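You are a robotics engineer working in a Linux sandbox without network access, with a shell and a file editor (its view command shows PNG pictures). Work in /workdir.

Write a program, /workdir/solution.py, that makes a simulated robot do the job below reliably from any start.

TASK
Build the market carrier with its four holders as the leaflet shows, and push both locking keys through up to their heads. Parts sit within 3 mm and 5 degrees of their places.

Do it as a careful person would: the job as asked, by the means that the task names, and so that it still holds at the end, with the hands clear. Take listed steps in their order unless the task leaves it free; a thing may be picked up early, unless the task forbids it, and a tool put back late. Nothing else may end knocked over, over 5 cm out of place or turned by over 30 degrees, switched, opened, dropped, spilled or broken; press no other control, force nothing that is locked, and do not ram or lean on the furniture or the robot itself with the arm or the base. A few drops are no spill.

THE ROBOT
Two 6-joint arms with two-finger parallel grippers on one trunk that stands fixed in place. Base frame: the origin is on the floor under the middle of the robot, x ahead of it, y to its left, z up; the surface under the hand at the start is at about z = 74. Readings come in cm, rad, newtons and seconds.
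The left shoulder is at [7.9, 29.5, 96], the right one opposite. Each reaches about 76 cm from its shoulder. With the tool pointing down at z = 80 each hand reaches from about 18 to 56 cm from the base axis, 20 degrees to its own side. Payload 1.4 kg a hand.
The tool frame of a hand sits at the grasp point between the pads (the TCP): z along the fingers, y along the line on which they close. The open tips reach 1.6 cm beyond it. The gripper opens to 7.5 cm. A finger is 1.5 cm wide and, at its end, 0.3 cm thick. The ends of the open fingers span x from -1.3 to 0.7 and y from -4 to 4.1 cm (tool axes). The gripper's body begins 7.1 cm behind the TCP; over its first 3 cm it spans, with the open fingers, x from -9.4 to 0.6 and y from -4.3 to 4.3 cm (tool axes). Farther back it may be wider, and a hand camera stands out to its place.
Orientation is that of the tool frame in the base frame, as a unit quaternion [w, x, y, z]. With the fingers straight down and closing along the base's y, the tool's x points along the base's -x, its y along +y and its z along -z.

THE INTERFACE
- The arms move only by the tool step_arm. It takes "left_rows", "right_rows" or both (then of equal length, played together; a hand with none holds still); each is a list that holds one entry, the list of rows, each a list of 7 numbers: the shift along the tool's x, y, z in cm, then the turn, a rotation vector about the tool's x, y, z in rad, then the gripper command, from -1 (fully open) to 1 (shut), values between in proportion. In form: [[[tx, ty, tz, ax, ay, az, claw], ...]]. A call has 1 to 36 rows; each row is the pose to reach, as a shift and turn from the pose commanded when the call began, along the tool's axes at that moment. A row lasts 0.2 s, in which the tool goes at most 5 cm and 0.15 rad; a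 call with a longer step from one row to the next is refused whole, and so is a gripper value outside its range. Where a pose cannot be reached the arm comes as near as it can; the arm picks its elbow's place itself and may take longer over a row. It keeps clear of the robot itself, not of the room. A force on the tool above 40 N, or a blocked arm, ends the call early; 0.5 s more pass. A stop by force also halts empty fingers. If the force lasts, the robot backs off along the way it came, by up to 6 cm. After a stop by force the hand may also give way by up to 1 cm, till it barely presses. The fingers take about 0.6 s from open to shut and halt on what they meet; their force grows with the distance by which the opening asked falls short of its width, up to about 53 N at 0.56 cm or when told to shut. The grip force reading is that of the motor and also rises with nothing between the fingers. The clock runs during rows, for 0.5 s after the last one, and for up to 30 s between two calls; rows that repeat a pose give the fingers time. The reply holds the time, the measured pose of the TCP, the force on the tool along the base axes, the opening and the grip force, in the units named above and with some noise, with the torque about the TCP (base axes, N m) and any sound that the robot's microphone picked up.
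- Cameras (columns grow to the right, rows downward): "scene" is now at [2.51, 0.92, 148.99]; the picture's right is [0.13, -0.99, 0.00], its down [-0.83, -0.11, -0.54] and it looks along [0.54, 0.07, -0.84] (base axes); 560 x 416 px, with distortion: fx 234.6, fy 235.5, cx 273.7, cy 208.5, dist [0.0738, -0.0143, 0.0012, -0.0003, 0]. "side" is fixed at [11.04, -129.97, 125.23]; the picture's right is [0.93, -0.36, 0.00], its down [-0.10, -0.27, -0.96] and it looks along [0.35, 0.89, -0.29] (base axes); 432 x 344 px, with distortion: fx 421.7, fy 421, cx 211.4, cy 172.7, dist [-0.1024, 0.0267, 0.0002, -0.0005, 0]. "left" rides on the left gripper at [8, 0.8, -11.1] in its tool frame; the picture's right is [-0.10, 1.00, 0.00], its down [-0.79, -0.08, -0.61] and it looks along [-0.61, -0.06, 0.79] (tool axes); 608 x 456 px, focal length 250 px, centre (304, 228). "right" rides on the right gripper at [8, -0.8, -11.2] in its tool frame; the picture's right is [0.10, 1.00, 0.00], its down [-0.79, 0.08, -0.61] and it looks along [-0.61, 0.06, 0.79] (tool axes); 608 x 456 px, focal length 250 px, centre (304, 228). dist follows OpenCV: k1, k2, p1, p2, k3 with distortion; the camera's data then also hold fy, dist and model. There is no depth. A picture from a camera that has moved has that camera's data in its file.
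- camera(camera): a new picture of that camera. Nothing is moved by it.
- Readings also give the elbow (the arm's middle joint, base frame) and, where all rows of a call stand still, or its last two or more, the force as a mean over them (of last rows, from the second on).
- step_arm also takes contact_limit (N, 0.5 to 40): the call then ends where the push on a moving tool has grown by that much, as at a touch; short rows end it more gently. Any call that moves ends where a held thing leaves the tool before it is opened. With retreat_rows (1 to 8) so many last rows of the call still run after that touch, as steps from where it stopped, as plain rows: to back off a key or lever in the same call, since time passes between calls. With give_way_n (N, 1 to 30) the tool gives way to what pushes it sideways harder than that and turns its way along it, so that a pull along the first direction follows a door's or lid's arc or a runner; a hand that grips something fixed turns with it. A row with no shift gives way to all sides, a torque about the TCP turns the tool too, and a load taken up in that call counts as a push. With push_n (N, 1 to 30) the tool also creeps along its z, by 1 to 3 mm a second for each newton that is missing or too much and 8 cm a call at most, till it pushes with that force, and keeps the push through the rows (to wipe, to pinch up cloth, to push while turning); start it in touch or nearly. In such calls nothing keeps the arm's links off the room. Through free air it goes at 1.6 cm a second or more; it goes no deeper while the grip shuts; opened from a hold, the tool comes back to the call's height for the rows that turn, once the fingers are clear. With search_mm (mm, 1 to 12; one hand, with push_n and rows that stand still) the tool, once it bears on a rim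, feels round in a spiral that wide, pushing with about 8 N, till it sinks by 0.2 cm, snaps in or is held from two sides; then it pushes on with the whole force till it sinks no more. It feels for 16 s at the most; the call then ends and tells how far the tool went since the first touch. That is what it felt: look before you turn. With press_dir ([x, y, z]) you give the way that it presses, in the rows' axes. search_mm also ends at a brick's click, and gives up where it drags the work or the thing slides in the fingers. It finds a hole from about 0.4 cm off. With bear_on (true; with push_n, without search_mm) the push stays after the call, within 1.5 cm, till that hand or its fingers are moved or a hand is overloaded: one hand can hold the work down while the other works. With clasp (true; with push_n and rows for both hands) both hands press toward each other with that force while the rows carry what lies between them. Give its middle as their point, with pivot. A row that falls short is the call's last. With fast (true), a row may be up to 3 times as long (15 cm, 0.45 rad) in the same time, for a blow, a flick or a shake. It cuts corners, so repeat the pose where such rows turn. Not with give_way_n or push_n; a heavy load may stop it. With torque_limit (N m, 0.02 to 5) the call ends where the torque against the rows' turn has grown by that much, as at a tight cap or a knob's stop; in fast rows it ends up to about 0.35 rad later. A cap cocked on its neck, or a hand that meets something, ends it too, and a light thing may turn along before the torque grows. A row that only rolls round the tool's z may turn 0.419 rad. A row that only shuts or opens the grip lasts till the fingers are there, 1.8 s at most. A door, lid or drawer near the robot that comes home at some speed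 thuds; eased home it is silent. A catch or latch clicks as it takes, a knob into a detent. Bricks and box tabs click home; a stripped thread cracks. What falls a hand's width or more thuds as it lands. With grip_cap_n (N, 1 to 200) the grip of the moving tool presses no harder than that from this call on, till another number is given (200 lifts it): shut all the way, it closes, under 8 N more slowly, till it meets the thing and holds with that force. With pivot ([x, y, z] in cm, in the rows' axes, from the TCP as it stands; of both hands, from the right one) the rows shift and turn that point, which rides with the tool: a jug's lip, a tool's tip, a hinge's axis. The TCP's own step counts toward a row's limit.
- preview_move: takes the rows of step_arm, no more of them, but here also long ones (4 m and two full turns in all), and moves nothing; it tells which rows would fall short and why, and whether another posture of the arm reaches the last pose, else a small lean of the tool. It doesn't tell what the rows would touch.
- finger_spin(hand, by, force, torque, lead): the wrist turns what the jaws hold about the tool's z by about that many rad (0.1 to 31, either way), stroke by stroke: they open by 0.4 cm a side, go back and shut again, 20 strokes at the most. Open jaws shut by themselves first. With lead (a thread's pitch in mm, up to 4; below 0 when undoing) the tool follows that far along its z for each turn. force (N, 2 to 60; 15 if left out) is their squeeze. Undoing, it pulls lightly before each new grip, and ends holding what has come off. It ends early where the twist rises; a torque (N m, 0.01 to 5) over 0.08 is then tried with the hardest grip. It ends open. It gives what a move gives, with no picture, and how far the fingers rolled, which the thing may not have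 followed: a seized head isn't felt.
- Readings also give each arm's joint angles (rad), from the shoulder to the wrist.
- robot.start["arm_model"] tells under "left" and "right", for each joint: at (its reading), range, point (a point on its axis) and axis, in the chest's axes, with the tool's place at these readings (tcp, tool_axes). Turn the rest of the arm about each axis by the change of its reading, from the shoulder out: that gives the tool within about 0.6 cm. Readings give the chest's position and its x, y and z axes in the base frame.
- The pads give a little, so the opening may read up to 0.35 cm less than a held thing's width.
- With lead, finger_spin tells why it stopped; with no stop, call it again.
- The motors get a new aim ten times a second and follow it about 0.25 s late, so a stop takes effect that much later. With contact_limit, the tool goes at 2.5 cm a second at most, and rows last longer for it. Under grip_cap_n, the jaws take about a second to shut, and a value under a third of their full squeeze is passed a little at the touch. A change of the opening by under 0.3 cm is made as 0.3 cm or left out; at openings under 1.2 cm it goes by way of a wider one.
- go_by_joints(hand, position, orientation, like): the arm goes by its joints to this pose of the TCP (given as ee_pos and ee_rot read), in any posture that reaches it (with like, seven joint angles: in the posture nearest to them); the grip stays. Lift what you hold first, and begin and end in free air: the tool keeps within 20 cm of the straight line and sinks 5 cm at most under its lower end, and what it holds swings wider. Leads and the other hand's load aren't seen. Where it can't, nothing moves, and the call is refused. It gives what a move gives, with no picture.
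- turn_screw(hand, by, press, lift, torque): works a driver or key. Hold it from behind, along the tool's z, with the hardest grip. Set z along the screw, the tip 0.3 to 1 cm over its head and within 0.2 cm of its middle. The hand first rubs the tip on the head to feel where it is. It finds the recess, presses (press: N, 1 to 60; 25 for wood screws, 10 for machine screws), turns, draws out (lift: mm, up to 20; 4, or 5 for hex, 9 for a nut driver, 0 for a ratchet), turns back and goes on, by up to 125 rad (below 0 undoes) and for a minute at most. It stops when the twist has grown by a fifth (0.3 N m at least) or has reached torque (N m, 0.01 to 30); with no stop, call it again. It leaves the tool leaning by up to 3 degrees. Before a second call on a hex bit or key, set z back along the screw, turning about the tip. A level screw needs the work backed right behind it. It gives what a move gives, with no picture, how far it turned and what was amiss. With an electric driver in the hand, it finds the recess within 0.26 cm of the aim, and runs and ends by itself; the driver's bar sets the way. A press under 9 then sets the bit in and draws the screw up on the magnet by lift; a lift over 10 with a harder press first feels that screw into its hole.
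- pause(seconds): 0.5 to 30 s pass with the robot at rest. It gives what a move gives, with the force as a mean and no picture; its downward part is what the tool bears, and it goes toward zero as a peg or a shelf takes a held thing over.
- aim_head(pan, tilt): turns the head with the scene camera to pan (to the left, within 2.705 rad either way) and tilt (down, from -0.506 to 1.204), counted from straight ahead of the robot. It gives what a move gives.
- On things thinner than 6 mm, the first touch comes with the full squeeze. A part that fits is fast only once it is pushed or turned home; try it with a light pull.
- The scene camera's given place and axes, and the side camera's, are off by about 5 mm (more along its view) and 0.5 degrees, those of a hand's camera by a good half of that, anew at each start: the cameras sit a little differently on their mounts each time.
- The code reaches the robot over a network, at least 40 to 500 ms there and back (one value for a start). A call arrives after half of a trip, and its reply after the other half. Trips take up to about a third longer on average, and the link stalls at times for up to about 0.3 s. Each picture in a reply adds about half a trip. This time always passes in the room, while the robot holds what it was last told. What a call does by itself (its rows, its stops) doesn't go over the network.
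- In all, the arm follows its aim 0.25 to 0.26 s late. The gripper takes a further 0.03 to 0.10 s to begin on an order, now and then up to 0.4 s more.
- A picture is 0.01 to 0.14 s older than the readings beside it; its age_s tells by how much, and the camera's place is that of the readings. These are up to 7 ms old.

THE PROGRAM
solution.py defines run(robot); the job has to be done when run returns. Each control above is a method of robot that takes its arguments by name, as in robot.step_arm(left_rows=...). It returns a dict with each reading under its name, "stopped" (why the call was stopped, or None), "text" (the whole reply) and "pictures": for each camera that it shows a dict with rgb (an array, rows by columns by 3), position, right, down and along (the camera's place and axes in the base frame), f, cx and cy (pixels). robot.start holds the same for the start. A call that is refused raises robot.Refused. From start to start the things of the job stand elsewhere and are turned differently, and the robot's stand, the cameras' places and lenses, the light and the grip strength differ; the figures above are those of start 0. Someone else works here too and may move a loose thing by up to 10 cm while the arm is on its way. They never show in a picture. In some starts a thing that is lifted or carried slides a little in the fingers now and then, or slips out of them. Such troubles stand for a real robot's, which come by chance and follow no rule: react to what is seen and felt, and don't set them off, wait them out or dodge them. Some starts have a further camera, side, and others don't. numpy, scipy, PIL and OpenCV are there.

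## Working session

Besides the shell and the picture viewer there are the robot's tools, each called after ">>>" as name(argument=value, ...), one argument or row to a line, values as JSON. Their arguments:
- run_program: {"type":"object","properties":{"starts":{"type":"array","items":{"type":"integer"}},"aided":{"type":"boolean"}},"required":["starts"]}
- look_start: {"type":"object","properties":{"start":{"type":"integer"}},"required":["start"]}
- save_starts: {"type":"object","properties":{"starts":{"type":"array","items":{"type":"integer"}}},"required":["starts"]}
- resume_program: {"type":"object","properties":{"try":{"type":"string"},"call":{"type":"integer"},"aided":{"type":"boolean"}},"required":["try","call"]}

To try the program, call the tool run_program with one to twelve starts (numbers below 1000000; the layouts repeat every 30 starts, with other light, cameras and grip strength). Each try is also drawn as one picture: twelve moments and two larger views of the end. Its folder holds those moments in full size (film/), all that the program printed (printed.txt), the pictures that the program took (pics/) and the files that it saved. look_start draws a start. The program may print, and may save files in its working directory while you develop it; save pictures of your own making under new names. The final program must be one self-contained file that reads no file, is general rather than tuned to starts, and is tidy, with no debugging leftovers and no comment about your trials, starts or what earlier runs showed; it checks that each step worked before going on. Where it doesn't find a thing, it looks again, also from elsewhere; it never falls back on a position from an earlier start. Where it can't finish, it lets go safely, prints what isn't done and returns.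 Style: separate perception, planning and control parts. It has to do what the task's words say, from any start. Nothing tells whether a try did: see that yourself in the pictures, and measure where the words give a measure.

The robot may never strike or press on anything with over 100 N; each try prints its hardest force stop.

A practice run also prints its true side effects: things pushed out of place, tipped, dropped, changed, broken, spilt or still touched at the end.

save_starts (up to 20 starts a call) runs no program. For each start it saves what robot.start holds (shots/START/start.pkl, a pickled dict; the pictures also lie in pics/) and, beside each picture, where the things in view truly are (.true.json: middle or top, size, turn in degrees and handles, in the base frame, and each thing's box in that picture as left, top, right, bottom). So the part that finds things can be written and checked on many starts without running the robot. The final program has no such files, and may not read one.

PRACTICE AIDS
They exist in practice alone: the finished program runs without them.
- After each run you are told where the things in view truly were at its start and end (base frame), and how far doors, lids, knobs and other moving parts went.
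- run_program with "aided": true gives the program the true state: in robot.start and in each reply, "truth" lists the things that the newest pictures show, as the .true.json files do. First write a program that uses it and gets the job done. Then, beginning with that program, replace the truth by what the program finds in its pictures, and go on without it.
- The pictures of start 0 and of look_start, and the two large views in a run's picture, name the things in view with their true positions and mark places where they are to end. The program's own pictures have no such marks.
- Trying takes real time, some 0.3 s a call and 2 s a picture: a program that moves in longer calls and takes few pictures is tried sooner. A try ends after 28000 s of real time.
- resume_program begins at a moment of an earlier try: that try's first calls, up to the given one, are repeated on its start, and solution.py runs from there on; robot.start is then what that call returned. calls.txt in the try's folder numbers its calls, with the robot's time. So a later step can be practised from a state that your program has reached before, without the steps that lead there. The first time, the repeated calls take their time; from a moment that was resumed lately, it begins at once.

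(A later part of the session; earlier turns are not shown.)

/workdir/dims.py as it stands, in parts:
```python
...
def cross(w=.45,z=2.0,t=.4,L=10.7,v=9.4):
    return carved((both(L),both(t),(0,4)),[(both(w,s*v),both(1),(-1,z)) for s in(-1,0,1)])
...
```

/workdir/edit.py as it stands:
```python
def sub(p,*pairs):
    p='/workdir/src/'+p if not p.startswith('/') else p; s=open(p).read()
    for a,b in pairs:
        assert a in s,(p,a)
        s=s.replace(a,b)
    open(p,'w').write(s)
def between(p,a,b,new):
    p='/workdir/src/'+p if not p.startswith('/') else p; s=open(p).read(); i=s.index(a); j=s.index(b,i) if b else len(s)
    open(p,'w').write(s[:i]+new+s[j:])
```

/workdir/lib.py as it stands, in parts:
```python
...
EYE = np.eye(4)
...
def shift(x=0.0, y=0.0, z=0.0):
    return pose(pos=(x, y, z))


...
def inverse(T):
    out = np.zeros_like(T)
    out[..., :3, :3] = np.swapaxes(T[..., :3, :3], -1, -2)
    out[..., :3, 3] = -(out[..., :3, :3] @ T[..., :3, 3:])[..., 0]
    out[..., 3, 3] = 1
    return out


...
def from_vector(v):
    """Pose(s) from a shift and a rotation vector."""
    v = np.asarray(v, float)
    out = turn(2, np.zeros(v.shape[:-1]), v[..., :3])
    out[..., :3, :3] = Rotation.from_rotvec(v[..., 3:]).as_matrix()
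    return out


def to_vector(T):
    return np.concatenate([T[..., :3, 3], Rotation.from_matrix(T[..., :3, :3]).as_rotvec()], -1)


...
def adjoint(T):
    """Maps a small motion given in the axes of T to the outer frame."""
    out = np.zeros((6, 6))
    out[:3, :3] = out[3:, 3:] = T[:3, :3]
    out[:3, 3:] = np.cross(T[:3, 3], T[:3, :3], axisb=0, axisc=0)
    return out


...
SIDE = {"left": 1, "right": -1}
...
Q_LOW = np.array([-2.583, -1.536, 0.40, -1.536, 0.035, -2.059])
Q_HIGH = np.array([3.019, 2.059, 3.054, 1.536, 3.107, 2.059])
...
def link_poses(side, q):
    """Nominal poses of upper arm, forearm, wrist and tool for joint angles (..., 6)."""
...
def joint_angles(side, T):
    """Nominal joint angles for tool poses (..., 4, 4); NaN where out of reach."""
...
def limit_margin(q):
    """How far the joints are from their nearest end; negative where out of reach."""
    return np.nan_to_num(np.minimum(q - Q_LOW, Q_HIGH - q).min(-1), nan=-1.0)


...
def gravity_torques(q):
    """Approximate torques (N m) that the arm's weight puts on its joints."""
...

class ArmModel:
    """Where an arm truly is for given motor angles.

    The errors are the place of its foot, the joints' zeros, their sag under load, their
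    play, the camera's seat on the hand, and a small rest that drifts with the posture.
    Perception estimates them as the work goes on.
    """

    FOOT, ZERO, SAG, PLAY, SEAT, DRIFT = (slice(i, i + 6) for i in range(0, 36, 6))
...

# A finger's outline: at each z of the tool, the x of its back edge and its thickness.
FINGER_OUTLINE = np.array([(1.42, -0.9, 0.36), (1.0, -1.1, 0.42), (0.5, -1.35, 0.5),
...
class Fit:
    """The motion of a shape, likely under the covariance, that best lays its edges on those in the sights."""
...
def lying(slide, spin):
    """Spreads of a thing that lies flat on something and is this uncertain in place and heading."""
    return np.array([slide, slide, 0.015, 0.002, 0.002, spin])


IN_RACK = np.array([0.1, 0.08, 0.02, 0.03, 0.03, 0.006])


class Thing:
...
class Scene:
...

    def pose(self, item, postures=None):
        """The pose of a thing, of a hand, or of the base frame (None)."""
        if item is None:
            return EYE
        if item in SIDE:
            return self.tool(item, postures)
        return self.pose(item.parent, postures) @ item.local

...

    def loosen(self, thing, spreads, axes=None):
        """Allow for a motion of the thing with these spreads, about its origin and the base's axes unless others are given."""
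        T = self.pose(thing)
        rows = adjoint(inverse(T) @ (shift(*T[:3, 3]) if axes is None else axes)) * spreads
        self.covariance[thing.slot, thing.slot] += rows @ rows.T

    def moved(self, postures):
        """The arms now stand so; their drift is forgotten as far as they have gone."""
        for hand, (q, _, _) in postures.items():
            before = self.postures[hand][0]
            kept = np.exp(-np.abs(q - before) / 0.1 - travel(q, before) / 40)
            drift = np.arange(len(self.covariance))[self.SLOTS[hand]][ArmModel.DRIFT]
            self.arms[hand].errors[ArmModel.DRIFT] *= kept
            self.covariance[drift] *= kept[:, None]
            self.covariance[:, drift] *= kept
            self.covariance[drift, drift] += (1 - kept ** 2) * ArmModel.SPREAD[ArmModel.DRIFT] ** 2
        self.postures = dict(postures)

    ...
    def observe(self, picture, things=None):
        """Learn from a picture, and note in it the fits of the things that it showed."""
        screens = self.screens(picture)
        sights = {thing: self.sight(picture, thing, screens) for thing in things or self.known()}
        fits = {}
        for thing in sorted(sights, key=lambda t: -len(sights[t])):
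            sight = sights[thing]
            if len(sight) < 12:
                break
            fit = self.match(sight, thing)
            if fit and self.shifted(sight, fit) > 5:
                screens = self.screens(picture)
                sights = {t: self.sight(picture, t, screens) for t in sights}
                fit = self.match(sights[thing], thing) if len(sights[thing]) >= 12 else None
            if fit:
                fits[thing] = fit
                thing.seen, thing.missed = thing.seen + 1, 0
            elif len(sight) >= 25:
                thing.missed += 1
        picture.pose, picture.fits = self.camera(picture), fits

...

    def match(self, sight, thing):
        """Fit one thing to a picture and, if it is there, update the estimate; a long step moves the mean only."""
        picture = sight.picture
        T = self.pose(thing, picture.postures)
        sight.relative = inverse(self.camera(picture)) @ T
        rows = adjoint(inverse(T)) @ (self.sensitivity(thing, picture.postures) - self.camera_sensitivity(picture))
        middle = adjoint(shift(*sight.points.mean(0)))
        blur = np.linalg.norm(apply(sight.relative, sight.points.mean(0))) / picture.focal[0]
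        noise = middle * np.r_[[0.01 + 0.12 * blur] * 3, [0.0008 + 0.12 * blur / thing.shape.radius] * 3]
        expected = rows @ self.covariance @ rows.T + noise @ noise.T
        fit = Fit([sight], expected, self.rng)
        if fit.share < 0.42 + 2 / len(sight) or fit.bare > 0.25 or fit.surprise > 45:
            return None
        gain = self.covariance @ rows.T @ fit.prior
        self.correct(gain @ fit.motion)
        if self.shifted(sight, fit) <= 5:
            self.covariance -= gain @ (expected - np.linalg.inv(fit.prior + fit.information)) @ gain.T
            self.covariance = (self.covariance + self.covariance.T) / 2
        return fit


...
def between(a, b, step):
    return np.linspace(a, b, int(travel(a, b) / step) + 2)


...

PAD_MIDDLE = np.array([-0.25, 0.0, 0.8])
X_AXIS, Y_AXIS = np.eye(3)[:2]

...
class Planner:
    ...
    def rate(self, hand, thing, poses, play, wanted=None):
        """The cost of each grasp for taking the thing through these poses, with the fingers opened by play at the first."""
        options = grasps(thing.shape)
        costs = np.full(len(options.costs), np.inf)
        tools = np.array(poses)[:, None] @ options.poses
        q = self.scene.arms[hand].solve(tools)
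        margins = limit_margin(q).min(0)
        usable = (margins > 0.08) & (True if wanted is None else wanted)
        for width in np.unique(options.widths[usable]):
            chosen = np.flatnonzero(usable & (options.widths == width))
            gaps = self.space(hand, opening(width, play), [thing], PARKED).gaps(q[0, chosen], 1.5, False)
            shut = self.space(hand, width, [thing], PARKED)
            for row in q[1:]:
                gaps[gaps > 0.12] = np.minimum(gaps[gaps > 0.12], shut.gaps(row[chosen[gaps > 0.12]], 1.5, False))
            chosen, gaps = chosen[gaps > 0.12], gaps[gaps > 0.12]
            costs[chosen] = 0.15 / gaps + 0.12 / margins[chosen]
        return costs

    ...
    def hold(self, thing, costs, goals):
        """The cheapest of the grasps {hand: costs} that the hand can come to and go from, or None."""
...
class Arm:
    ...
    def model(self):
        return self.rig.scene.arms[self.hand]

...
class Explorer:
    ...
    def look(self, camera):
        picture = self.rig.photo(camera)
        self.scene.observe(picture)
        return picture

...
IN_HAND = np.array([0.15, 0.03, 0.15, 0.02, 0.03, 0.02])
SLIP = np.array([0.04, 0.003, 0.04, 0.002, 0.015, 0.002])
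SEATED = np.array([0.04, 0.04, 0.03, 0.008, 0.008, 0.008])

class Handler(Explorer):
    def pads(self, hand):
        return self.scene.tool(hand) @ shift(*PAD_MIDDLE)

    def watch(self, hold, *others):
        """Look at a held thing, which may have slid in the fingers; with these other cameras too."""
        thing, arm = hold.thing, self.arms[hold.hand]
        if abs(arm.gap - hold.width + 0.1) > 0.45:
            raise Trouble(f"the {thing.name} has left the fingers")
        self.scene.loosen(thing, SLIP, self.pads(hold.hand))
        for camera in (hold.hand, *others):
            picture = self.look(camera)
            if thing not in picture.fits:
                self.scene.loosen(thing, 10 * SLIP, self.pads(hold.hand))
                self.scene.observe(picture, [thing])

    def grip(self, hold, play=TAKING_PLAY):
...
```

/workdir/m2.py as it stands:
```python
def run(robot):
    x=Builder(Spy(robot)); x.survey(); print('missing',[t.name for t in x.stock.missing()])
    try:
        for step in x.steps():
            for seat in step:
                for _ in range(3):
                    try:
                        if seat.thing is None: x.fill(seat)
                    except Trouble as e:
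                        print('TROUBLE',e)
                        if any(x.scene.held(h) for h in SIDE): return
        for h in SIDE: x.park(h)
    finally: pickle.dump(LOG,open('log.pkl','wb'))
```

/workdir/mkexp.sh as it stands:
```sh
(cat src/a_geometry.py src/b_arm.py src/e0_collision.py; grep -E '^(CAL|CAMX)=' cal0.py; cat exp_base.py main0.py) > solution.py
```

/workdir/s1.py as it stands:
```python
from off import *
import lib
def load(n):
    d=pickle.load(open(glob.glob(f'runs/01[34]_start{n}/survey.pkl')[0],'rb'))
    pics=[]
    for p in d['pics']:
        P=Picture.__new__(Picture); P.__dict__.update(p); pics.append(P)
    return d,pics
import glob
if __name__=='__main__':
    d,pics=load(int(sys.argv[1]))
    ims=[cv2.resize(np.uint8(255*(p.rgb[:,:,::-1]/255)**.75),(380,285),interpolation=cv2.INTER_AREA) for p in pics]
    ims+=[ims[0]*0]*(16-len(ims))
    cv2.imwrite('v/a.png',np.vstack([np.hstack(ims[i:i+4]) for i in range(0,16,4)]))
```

```bash
cd /workdir && cat > e.py <<'EOF'
from edit import sub, between
between('b_arm.py','class ArmModel:',"# A finger's outline",'''def joint_twists(side, q):
    """The tool's nominal motion in the base frame (rows) for each joint (columns)."""
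    upper, fore, wrist, tool = link_poses(side, q)
    foot, centre = np.broadcast_to(shift(6, 30 * side), upper.shape), wrist @ shift(z=7.4)
    points = np.stack([T[..., :3, 3] for T in (foot, upper, fore, wrist, centre, centre)], -1)
    axes = np.stack([-side * foot[..., :3, 2], *[upper[..., :3, 1]] * 3, -side * wrist[..., :3, 0], -side * tool[..., :3, 2]], -1)
    return np.concatenate([np.cross(points, axes, axis=-2), axes], -2)


class ArmModel:
    """Where an arm truly is for given motor angles.

    The errors are a shift and turn of the whole arm, the joints' zeros, their sag under load,
    their play, the camera's seat on the hand, and a small rest that drifts with the posture.
    The first acts through the joints, by MOST_BEND at the most, and so fades near full stretch.
    Perception estimates them as the work goes on.
    """

    WHOLE, ZERO, SAG, PLAY, SEAT, DRIFT = (slice(i, i + 6) for i in range(0, 36, 6))
    MOST_BEND = 0.11
    SPREAD = np.r_[0.8, 0.7, 0.5, 0.012, 0.016, 0.018,
                   0.015, 0.015, 0.015, 0.035, 0.035, 0.06,
                   1e-6, 0.002, 0.002, 0.012, 0.015, 1e-6,
                   [0.001] * 6,
                   0.25, 0.25, 0.25, 0.004, 0.004, 0.004,
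                   0.0014, 0.0012, 0.0014, 0.0016, 0.0016, 0.0018]

    def __init__(self, hand, camera_seat):
        self.side = SIDE[hand]
        self.nominal_seat = camera_seat
        self.to_base = adjoint(shift(6, 30 * self.side, 90))
        self.errors = np.zeros(36)
        self.errors[self.PLAY] = (-0.002, -0.001, 0, 0, 0, 0)

    def bend(self, q, drive, errors):
        """True less motor angles; drive is the side, -1 to 1, on which each joint's play is taken up."""
        twists = joint_twists(self.side, np.clip(np.nan_to_num(q), Q_LOW, Q_HIGH))
        motion = np.broadcast_arrays(errors[..., self.WHOLE] @ self.to_base.T, q)[0]
        whole = np.linalg.solve(twists, motion[..., None])[..., 0]
        whole /= (1 + ((whole / self.MOST_BEND) ** 20).max(-1, keepdims=True)) ** 0.05
        whole[..., 0] += self.side * errors[..., 5]
        return (whole + errors[..., self.ZERO] + errors[..., self.DRIFT] + errors[..., self.PLAY] * drive
                + errors[..., self.SAG] * gravity_torques(q))

    def seat(self):
        """The camera's pose in the tool frame."""
        return self.nominal_seat @ from_vector(self.errors[self.SEAT])

    def links(self, q, drive=0.0):
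        return link_poses(self.side, q + self.bend(q, drive, self.errors))

    def tool(self, q, drive=0.0):
        return self.links(q, drive)[3]

    def solve(self, T, drive=0.0):
        """Motor angles that put the tool truly at T."""
        true = joint_angles(self.side, T)
        q, near = true.copy(), limit_margin(true) > -0.25
        drive = np.broadcast_to(drive, q.shape)[near]
        for _ in range(4):
            q[near] = true[near] - self.bend(q[near], drive, self.errors)
        return q

    def twists(self, q):
        """The tool's motion in the base frame (rows) for each joint's (columns)."""
        return to_vector(self.tool(q + 1e-5 * np.eye(6)) @ inverse(self.tool(q))).T * 1e5

    def sensitivity(self, q, drive):
        """The tool's motion in the base frame (rows) for each of the errors (columns)."""
        bends = self.bend(q, drive, self.errors + 1e-5 * np.eye(37, 36))
        return joint_twists(self.side, q + bends[36]) @ (bends[:36] - bends[36]).T * 1e5


PAD_MIDDLE = np.array([-0.25, 0.0, 0.8])

''')
sub('e1_grasps.py',("PAD_MIDDLE = np.array([-0.25, 0.0, 0.8])\n",""))
sub('g1_handling.py',("SLIP = np.array([0.04, 0.003, 0.04, 0.002, 0.015, 0.002])\n",""),
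 ('''    def pads(self, hand):
        return self.scene.tool(hand) @ shift(*PAD_MIDDLE)

''',''),("self.pads(","self.scene.pads("),
 ('''            picture = self.look(camera)
            if thing not in picture.fits:
                self.scene.loosen(thing, 10 * SLIP, self.scene.pads(hold.hand))
                self.scene.observe(picture, [thing])
''','''            self.look(camera)
'''))
sub('d1_scene.py',("IN_RACK = np.array([0.1, 0.08, 0.02, 0.03, 0.03, 0.006])\n","IN_RACK = np.array([0.1, 0.08, 0.02, 0.03, 0.03, 0.006])\nSLIP = np.array([0.04, 0.003, 0.04, 0.002, 0.015, 0.002])\n"),
 ('''    def pose(self, item, postures=None):''','''    def pads(self, hand):
        return self.tool(hand) @ shift(*PAD_MIDDLE)

    def pose(self, item, postures=None):'''),
 ('''    def loosen(self, thing, spreads, axes=None):
        """Allow for a motion of the thing with these spreads, about its origin and the base's axes unless others are given."""
        T = self.pose(thing)
        rows = adjoint(inverse(T) @ (shift(*T[:3, 3]) if axes is None else axes)) * spreads
        self.covariance[thing.slot, thing.slot] += rows @ rows.T
''','''    def stir(self, thing, spreads, axes=None):
        """The covariance of a motion of the thing, about its origin and the base's axes unless others are given."""
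        T, rows = self.pose(thing), np.zeros((len(self.covariance), 6))
        rows[thing.slot] = adjoint(inverse(T) @ (shift(*T[:3, 3]) if axes is None else axes)) * spreads
        return rows @ rows.T

    def loosen(self, thing, spreads, axes=None):
        self.covariance += self.stir(thing, spreads, axes)

    def mishap(self, thing, hands):
        """The covariance for when the thing was shifted, or one of these hands stands off its model."""
        if thing.parent in SIDE:
            out = self.stir(thing, 10 * SLIP, self.pads(thing.parent))
        elif thing.parent is None:
            out = self.stir(thing, lying(0.4, 0.3 / thing.shape.radius))
        else:
            out = self.stir(thing, np.r_[[0.25] * 3, [0.3 / thing.shape.radius] * 3])
        for hand in hands:
            out[self.drift(hand), self.drift(hand)] += (3 * ArmModel.SPREAD[ArmModel.DRIFT]) ** 2
        return out

    def drift(self, hand):
        return np.arange(len(self.covariance))[self.SLOTS[hand]][ArmModel.DRIFT]
'''),
 ("            drift = np.arange(len(self.covariance))[self.SLOTS[hand]][ArmModel.DRIFT]\n","            drift = self.drift(hand)\n"),
 ("            fit = self.match(sight, thing)\n","            unsure = [] if any(t.parent not in SIDE for t in fits) else list(SIDE.keys() & {picture.camera})\n            fit = self.match(sight, thing, unsure)\n"),
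 ("fit = self.match(sights[thing], thing) if","fit = self.match(sights[thing], thing, unsure) if"),
 ("def match(self, sight, thing):","def match(self, sight, thing, unsure):"),
 ('''        fit = Fit([sight], expected, self.rng)
''','''        fit = Fit([sight], expected, self.rng)
        if fit.share < 0.65 and len(sight) >= 50:
            mishap = self.mishap(thing, unsure)
            wider = expected + rows @ mishap @ rows.T
            other = Fit([sight], wider, self.rng)
            if other.share > max(0.55, fit.share + 0.15) and other.bare <= 0.25:
                fit, expected = other, wider
                self.covariance += mishap
'''))
sub('e2_planner.py',('''        tools = np.array(poses)[:, None] @ options.poses
        q = self.scene.arms[hand].solve(tools)
        margins = limit_margin(q).min(0)
        usable = (margins > 0.08) & (True if wanted is None else wanted)
''','''        tools = np.array(poses)[:, None] @ options.poses
        tools[:, [] if wanted is None else ~wanted] = np.nan
        q = self.scene.arms[hand].solve(tools)
        margins = limit_margin(q).min(0)
        usable = margins > 0.08
'''))
EOF
python3 e.py && grep -n "FOOT\|\.foot\|\.bend(" src/*.py; python3 cat.py dev.py m2.py && cat s2.py && cat > t.py <<'EOF'
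from lib import *
m=ArmModel('left',EYE); m.errors[:12]=[1.7,.1,-.6,0,-.018,.035,-.01,0,0,.084,-.04,0]
rng=np.random.default_rng(0); q=rng.uniform(Q_LOW+.1,Q_HIGH-.1,(2000,6)); q[:,1]=np.abs(q[:,1])*.5
T=m.tool(q); q2=m.solve(T); ok=np.abs(q2-q).max(1)<.1; e=np.linalg.norm(m.tool(q2)[:,:3,3]-T[:,:3,3],axis=1)[ok]; print(ok.mean(),np.percentile(e,[50,90,99,100]))
print(m.solve(T[0])-q[0]); 
print(np.abs(joint_twists(1,q[0])-to_vector(link_poses(1,q[0]+1e-6*np.eye(6))[3]@inverse(link_poses(1,q[0])[3])).T*1e6).max(),np.abs(joint_twists(-1,q[0])-to_vector(link_poses(-1,q[0]+1e-6*np.eye(6))[3]@inverse(link_poses(-1,q[0])[3])).T*1e6).max())
print(m.sensitivity(np.array([.5,.3,1.6,1,1.5,0]),0)[:,5].round(2))
EOF
python3 t.py
```

```text
src/b_arm.py:116:        return link_poses(self.side, q + self.bend(q, drive, self.errors))
src/b_arm.py:127:            q[near] = true[near] - self.bend(q[near], drive, self.errors)
src/b_arm.py:136:        bends = self.bend(q, drive, self.errors + 1e-5 * np.eye(37, 36))
from s1 import *
KN={'carrier floor':FLOOR,'long divider':LONG,'cross divider':CROSS,'carrier upright':UPRIGHT,'locking key':KEY,'handle bar':BAR,'stall card':CARD,'seat block':BLOCK,'market holder':HOLDER}
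def report(sc,truth,short=True):
    out=[]
    for t in sc.things:
        if not t.known: out.append(f'{t.name}:MISSING'); continue
        T=sc.pose(t); m=apply(T,t.shape.middle)
        c=[(np.linalg.norm(m-x['centre']),x) for x in truth if KN.get(x['name']) is t.shape]
        d,x=min(c,key=lambda a:a[0]) if c else (99,None)
        if d<3: out.append('%s %.2f/%.1f(%d)'%(t.name.split()[-1][:4],np.linalg.norm((m-x['centre'])[:2]),np.degrees(wrap(heading(T)-np.radians(x['yaw']),2*np.pi/len(t.shape.twins))),t.seen))
        else: out.append('%s @%.0f,%.0f(%d)'%(t.name.split()[-1][:4],m[0],m[1],t.seen))
    print('  '.join(out))
def replay(n):
    d,pics=load(n)
    sc=Scene(d['seats'],pics[0].postures); st=Stock(sc)
    for p in pics: p.pose=p.given
    t0=time.time(); st.find_floor(pics[0]); t1=time.time()
    for p in pics[1:]: sc.moved(p.postures); sc.observe(p)
    t2=time.time()
    sc.review(pics)
    t3=time.time()
    st.find_furniture(pics); t4=time.time()
    st.take(pics); t5=time.time()
    print(n,'times',np.diff([t0,t1,t2,t3,t4,t5]).round(1),'table',(st.table-sc.pose(st.floor)[:2,3]).round(1),'leaflet',desc(inverse(shift(*sc.pose(st.floor)[:3,3]))@st.leaflet))
    report(sc,d['truth'])
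    return sc,st,pics,d
if __name__=='__main__':
    for n in sys.argv[1:]: replay(int(n))
1.0 [1.16326973e-05 2.00840763e-04 1.52262401e-03 8.89652327e-03]
[ 1.94889478e-05 -1.76002168e-04  3.56316149e-04 -1.94949886e-04
 -8.44636153e-06 -2.04654601e-05]
7.104353451659051e-05 7.104353451659051e-05
[-0.  0.  0.  0.  0. -0.]
```

```bash
cd /workdir && python3 s2.py 12 3 9 26 2>&1 | cut -c1-420
```

```text
12 times [ 0.3  1.4  0.4  0.9 15.5] table [8.8 0.6] leaflet [19.65  1.51 -0.11] [-0.3  0.1 -9.8]
floo 0.61/-0.0(46)  rack @40,-21(24)  divi 0.77/0.0(16)  divi 0.70/0.2(20)  divi 0.71/0.1(18)  divi 0.70/0.2(20)  card 0.70/0.2(7)  hold @53,30(20)  hold 0.52/89.8(22)  hold @68,40(18)  hold 0.54/89.9(20)  upri 0.75/0.1(14)  upri 0.79/-0.2(12)  bar 0.65/-0.2(24)  bloc @32,27(10)  bloc 0.59/-0.5(9)  bloc 0.54/-0.8(5)  bloc 0.41/-0.3(6)  key 0.56/-0.2(5)  key 0.74/1.2(5)
3 times [ 0.3  1.4  0.4  0.9 15.3] table [7.2 1.1] leaflet [14.51 -1.07 -0.1 ] [-0.2  0.1 -0.5]
floo 0.36/0.1(48)  rack @48,-29(22)  divi 0.28/0.2(14)  divi 0.33/0.2(14)  divi 0.33/0.2(20)  divi 0.29/0.3(20)  card 0.22/0.2(4)  hold @59,24(24)  hold 0.57/-89.7(22)  hold @59,35(20)  hold 0.58/-89.2(16)  upri 0.35/0.4(20)  upri 0.16/0.2(11)  bar 0.44/0.5(22)  bloc @35,22(8)  bloc 0.66/0.2(5)  bloc 0.57/0.4(5)  bloc 0.68/0.7(3)  key 0.53/0.1(6)  key 0.32/0.9(6)
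9 times [ 0.3  1.5  0.4  0.9 13.7] table [ 7.9 -2. ] leaflet [15.41  9.9  -0.1 ] [-0.1  0.1 -0.2]
floo 0.17/-0.1(50)  rack @48,-22(24)  divi 0.14/-0.2(14)  divi 0.09/-0.3(14)  divi 0.08/-0.3(16)  divi 0.14/-0.2(18)  card 0.09/-0.3(8)  hold 0.19/-89.6(22)  hold @60,31(18)  hold 0.30/-89.5(16)  hold @59,50(16)  upri 0.09/0.3(12)  upri 0.13/-0.2(8)  bar 0.14/-0.1(18)  bloc 0.27/-0.1(9)  bloc @30,28(5)  bloc 0.38/0.4(5)  bloc 0.26/0.6(3)  key 0.20/-0.5(6)  key 0.13/-0.6(6)
26 times [ 0.3  1.5  0.4  0.8 14.9] table [8.7 3.4] leaflet [20.07  4.1  -0.09] [0.2 0.2 5.5]
floo 0.29/-0.6(56)  rack @40,-28(22)  divi 0.33/-0.8(12)  divi 0.24/-0.7(15)  divi 0.25/-0.7(20)  divi 0.25/-0.7(20)  card 0.16/-0.8(6)  hold @56,25(24)  hold 0.28/-90.0(20)  hold @67,41(18)  hold 0.40/-89.7(12)  upri 0.43/0.2(20)  upri 0.44/-0.8(16)  bar 0.24/-0.2(20)  bloc 0.24/0.1(8)  bloc @35,42(6)  bloc 0.40/-0.1(6)  bloc 0.22/-0.3(4)  key 0.22/-1.0(7)  key 0.22/0.4(7)
```

>>> run_program(
  starts=[12],
  aided=true,
)

```text
start 12: the program ran to its end; ended at 1218 s after 625 calls; force stops 0; side effects: cr key0 is still touched; picture: runs/022_start12/film.png
truly, at the start (base frame, cm): carrier floor middle [46.0, 5.8, 74.9], turned -90.0 degrees; long divider middle [43.4, -12.0, 77.4], turned 0.0 degrees; long divider middle [43.4, -16.2, 77.4], turned 0.0 degrees; long divider middle [43.4, -20.4, 77.4], turned 0.0 degrees; cross divider middle [43.5, -24.6, 77.0], turned 0.0 degrees; carrier upright middle [36.4, -37.9, 85.3], turned -81.0 degrees; locking key middle [27.1, 42.3, 74.9], turned 162.0 degrees; carrier upright middle [58.2, -38.4, 85.3], turned -146.0 degrees; locking key middle [23.0, -12.4, 74.9], turned -53.0 degrees; handle bar middle [30.6, 6.5, 74.8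], turned -90.0 degrees; stall card middle [28.6, -18.4, 77.9], turned -90.0 degrees; seat block middle [31.2, 54.1, 75.6], turned 29.0 degrees; market holder middle [39.0, 40.9, 81.9], turned 6.0 degrees; seat block middle [23.9, 22.7, 75.6], turned -121.0 degrees; market holder middle [41.7, 29.1, 81.9], turned 0.0 degrees; seat block middle [49.1, 47.0, 75.6], turned 119.0 degrees
truly, at the end (base frame, cm): carrier floor middle [46.0, 5.8, 74.9], turned -90.0 degrees; long divider middle [55.4, 5.8, 77.4], turned -90.0 degrees; long divider middle [46.0, 5.9, 77.4], turned 90.0 degrees; long divider middle [36.6, 5.8, 77.4], turned 90.0 degrees; cross divider middle [46.0, 5.8, 77.8], turned 0.0 degrees; carrier upright middle [46.1, -6.6, 85.9], turned 90.0 degrees; locking key middle [45.8, 13.9, 97.8], turned 90.0 degrees; carrier upright middle [45.8, 17.2, 87.6], turned -89.0 degrees; locking key middle [23.0, -12.4, 74.9], turned -53.0 degrees; handle bar middle [46.0, 4.7, 95.3], turned 91.0 degrees; stall card middle [28.6, -18.3, 77.9], turned -90.0 degrees; seat block middle [51.0, 0.2, 76.4], turned -91.0 degrees; market holder middle [50.9, 0.4, 83.7], turned -1.0 degrees; seat block middle [41.1, 0.2, 76.4], turned 91.0 degrees; market holder middle [50.9, 11.4, 83.7], turned 0.0 degrees; seat block middle [51.0, 11.4, 76.4], turned 90.0 degrees
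4.7 0.6 4.5|0.7 2.0 0.4] 
    worked #560 [-9.9 -0.4 11.5|-0.7 3.5 -0.9] F[-5. -3.  1.]
    o190l - fl - #561 [-11.8 0.4 11.8|-0.8 3.2 -1.1] 
    o191r 9/13 fl 43/56 #562 [-11.2 0.4 13.3|-0.9 0.7 -1.0] 
    start #562 [-11.2 0.4 13.3|-0.9 0.7 -1.0] 
    worked #564 [-3.4 -2.3 14.4|-1.0 2.5 0.2] F[-4. -4.  4.]
    o192l 23/43 fl - #565 [-3.8 -1.9 13.4|-0.8 3.6 0.2] 
    o193r 13/18 fl 39/53 #566 [-3.8 -2.0 13.6|-0.7 3.6 0.2] 
    start #566 [-3.8 -2.0 13.6|-0.7 3.6 0.2] 
    worked #568 [-5.6 -1.9 13.6|-1.0 2.9 -0.1] F[-4. -2.  2.]
    o194l - fl - #569 [-6.2 -1.9 13.8|-1.0 2.9 -0.1] 
    o195r 12/16 fl 39/52 #570 [-6.2 -2.0 13.9|-1.0 2.8 -0.1] 
    o196l - fl - #574 [-34.7 -3.3 11.1|-1.6 1.2 -0.1] 
    o197r 9/12 fl 41/54 #575 [-34.7 -3.3 11.4|-1.6 0.7 -0.1] 
    o198l 20/38 fl - #581 [-36.3 -3.5 10.2|-1.2 2.1 -0.4] 
    o199r 8/16 fl 42/55 #582 [-36.2 -3.5 10.3|-1.2 2.1 -0.4] 
    start #587 [-36.0 0.1 4.8|0.5 2.0 -0.4] 
    worked #588 [-11.1 -0.7 11.7|-0.5 3.8 -0.7] F[-3. -5.  3.]
    o200l 17/37 fl - #589 [-12.6 0.0 12.4|-0.7 5.1 -0.8] 
    o201r 9/16 fl 40/53 #590 [-12.1 -0.1 12.5|-0.6 4.9 -0.9] 
    start #590 [-12.1 -0.1 12.5|-0.6 4.9 -0.9] 
    worked #592 [-9.6 1.2 12.6|-0.1 3.6 -0.3] F[-5. -6.  2.]
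    o202l - fl - #593 [-10.0 1.2 12.6|-0.1 3.7 -0.5] 
    o203r - fl 41/54 #594 [-10.0 1.2 12.6|-0.1 3.7 -0.4] 
    start #594 [-10.0 1.2 12.6|-0.1 3.7 -0.4] 
    worked #596 [-10.6 0.1 11.7|-0.8 3.0 -0.5] F[-7. -7.  2.]
    o204l 21/38 fl - #597 [-10.7 0.0 13.1|-0.8 1.5 -0.4] 
    o205r - fl 40/53 #598 [-10.6 -0.0 13.1|-0.8 1.5 -0.4] 
    o206l - fl - #602 [-29.2 -1.6 3.0|0.1 0.0 0.3] 
    o207r - fl 41/53 #603 [-29.1 -1.6 3.0|0.1 0.0 0.3] 
    o208l - fl - #606 [-32.5 -1.6 0.9|0.0 0.7 0.3] 
    o209r 9/16 fl 40/53 #607 [-33.0 -1.7 1.0|-0.1 1.3 0.4] 
    start #612 [-33.4 -0.5 1.1|0.5 1.4 0.6] 
    worked #613 [-6.7 -0.4 2.8|0.1 2.0 -0.8] F[-5. -5. -0.]
    o210l 20/40 fl - #614 [-7.0 -0.5 2.2|0.1 0.9 -1.0] 
    o211r 9/14 fl 41/54 #615 [-6.6 -0.4 2.2|0.0 0.7 -0.9] 
    start #615 [-6.6 -0.4 2.2|0.0 0.7 -0.9] 
    worked #617 [-3.4 -0.9 3.9|-0.6 0.7 -0.7] F[ 1. -7. -3.]
    o212l 22/38 fl - #618 [-3.8 -1.2 2.0|-0.4 2.0 -0.8] 
    o213r 12/18 fl 42/55 #619 [-3.7 -1.1 2.0|-0.4 1.9 -0.7] 
    start #619 [-3.7 -1.1 2.0|-0.4 1.9 -0.7] 
    worked #621 [-4.3 0.0 1.9|-0.1 0.9 -0.3] F[-0. -5. -4.]
    o214l 24/44 fl - #622 [-4.9 -0.1 1.0|-0.2 2.2 -0.5] 
    o215r 12/19 fl 40/53 #623 [-4.7 0.1 1.0|-0.2 2.1 -0.5] 
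TROUBLE the locking key won't go into its seat
```

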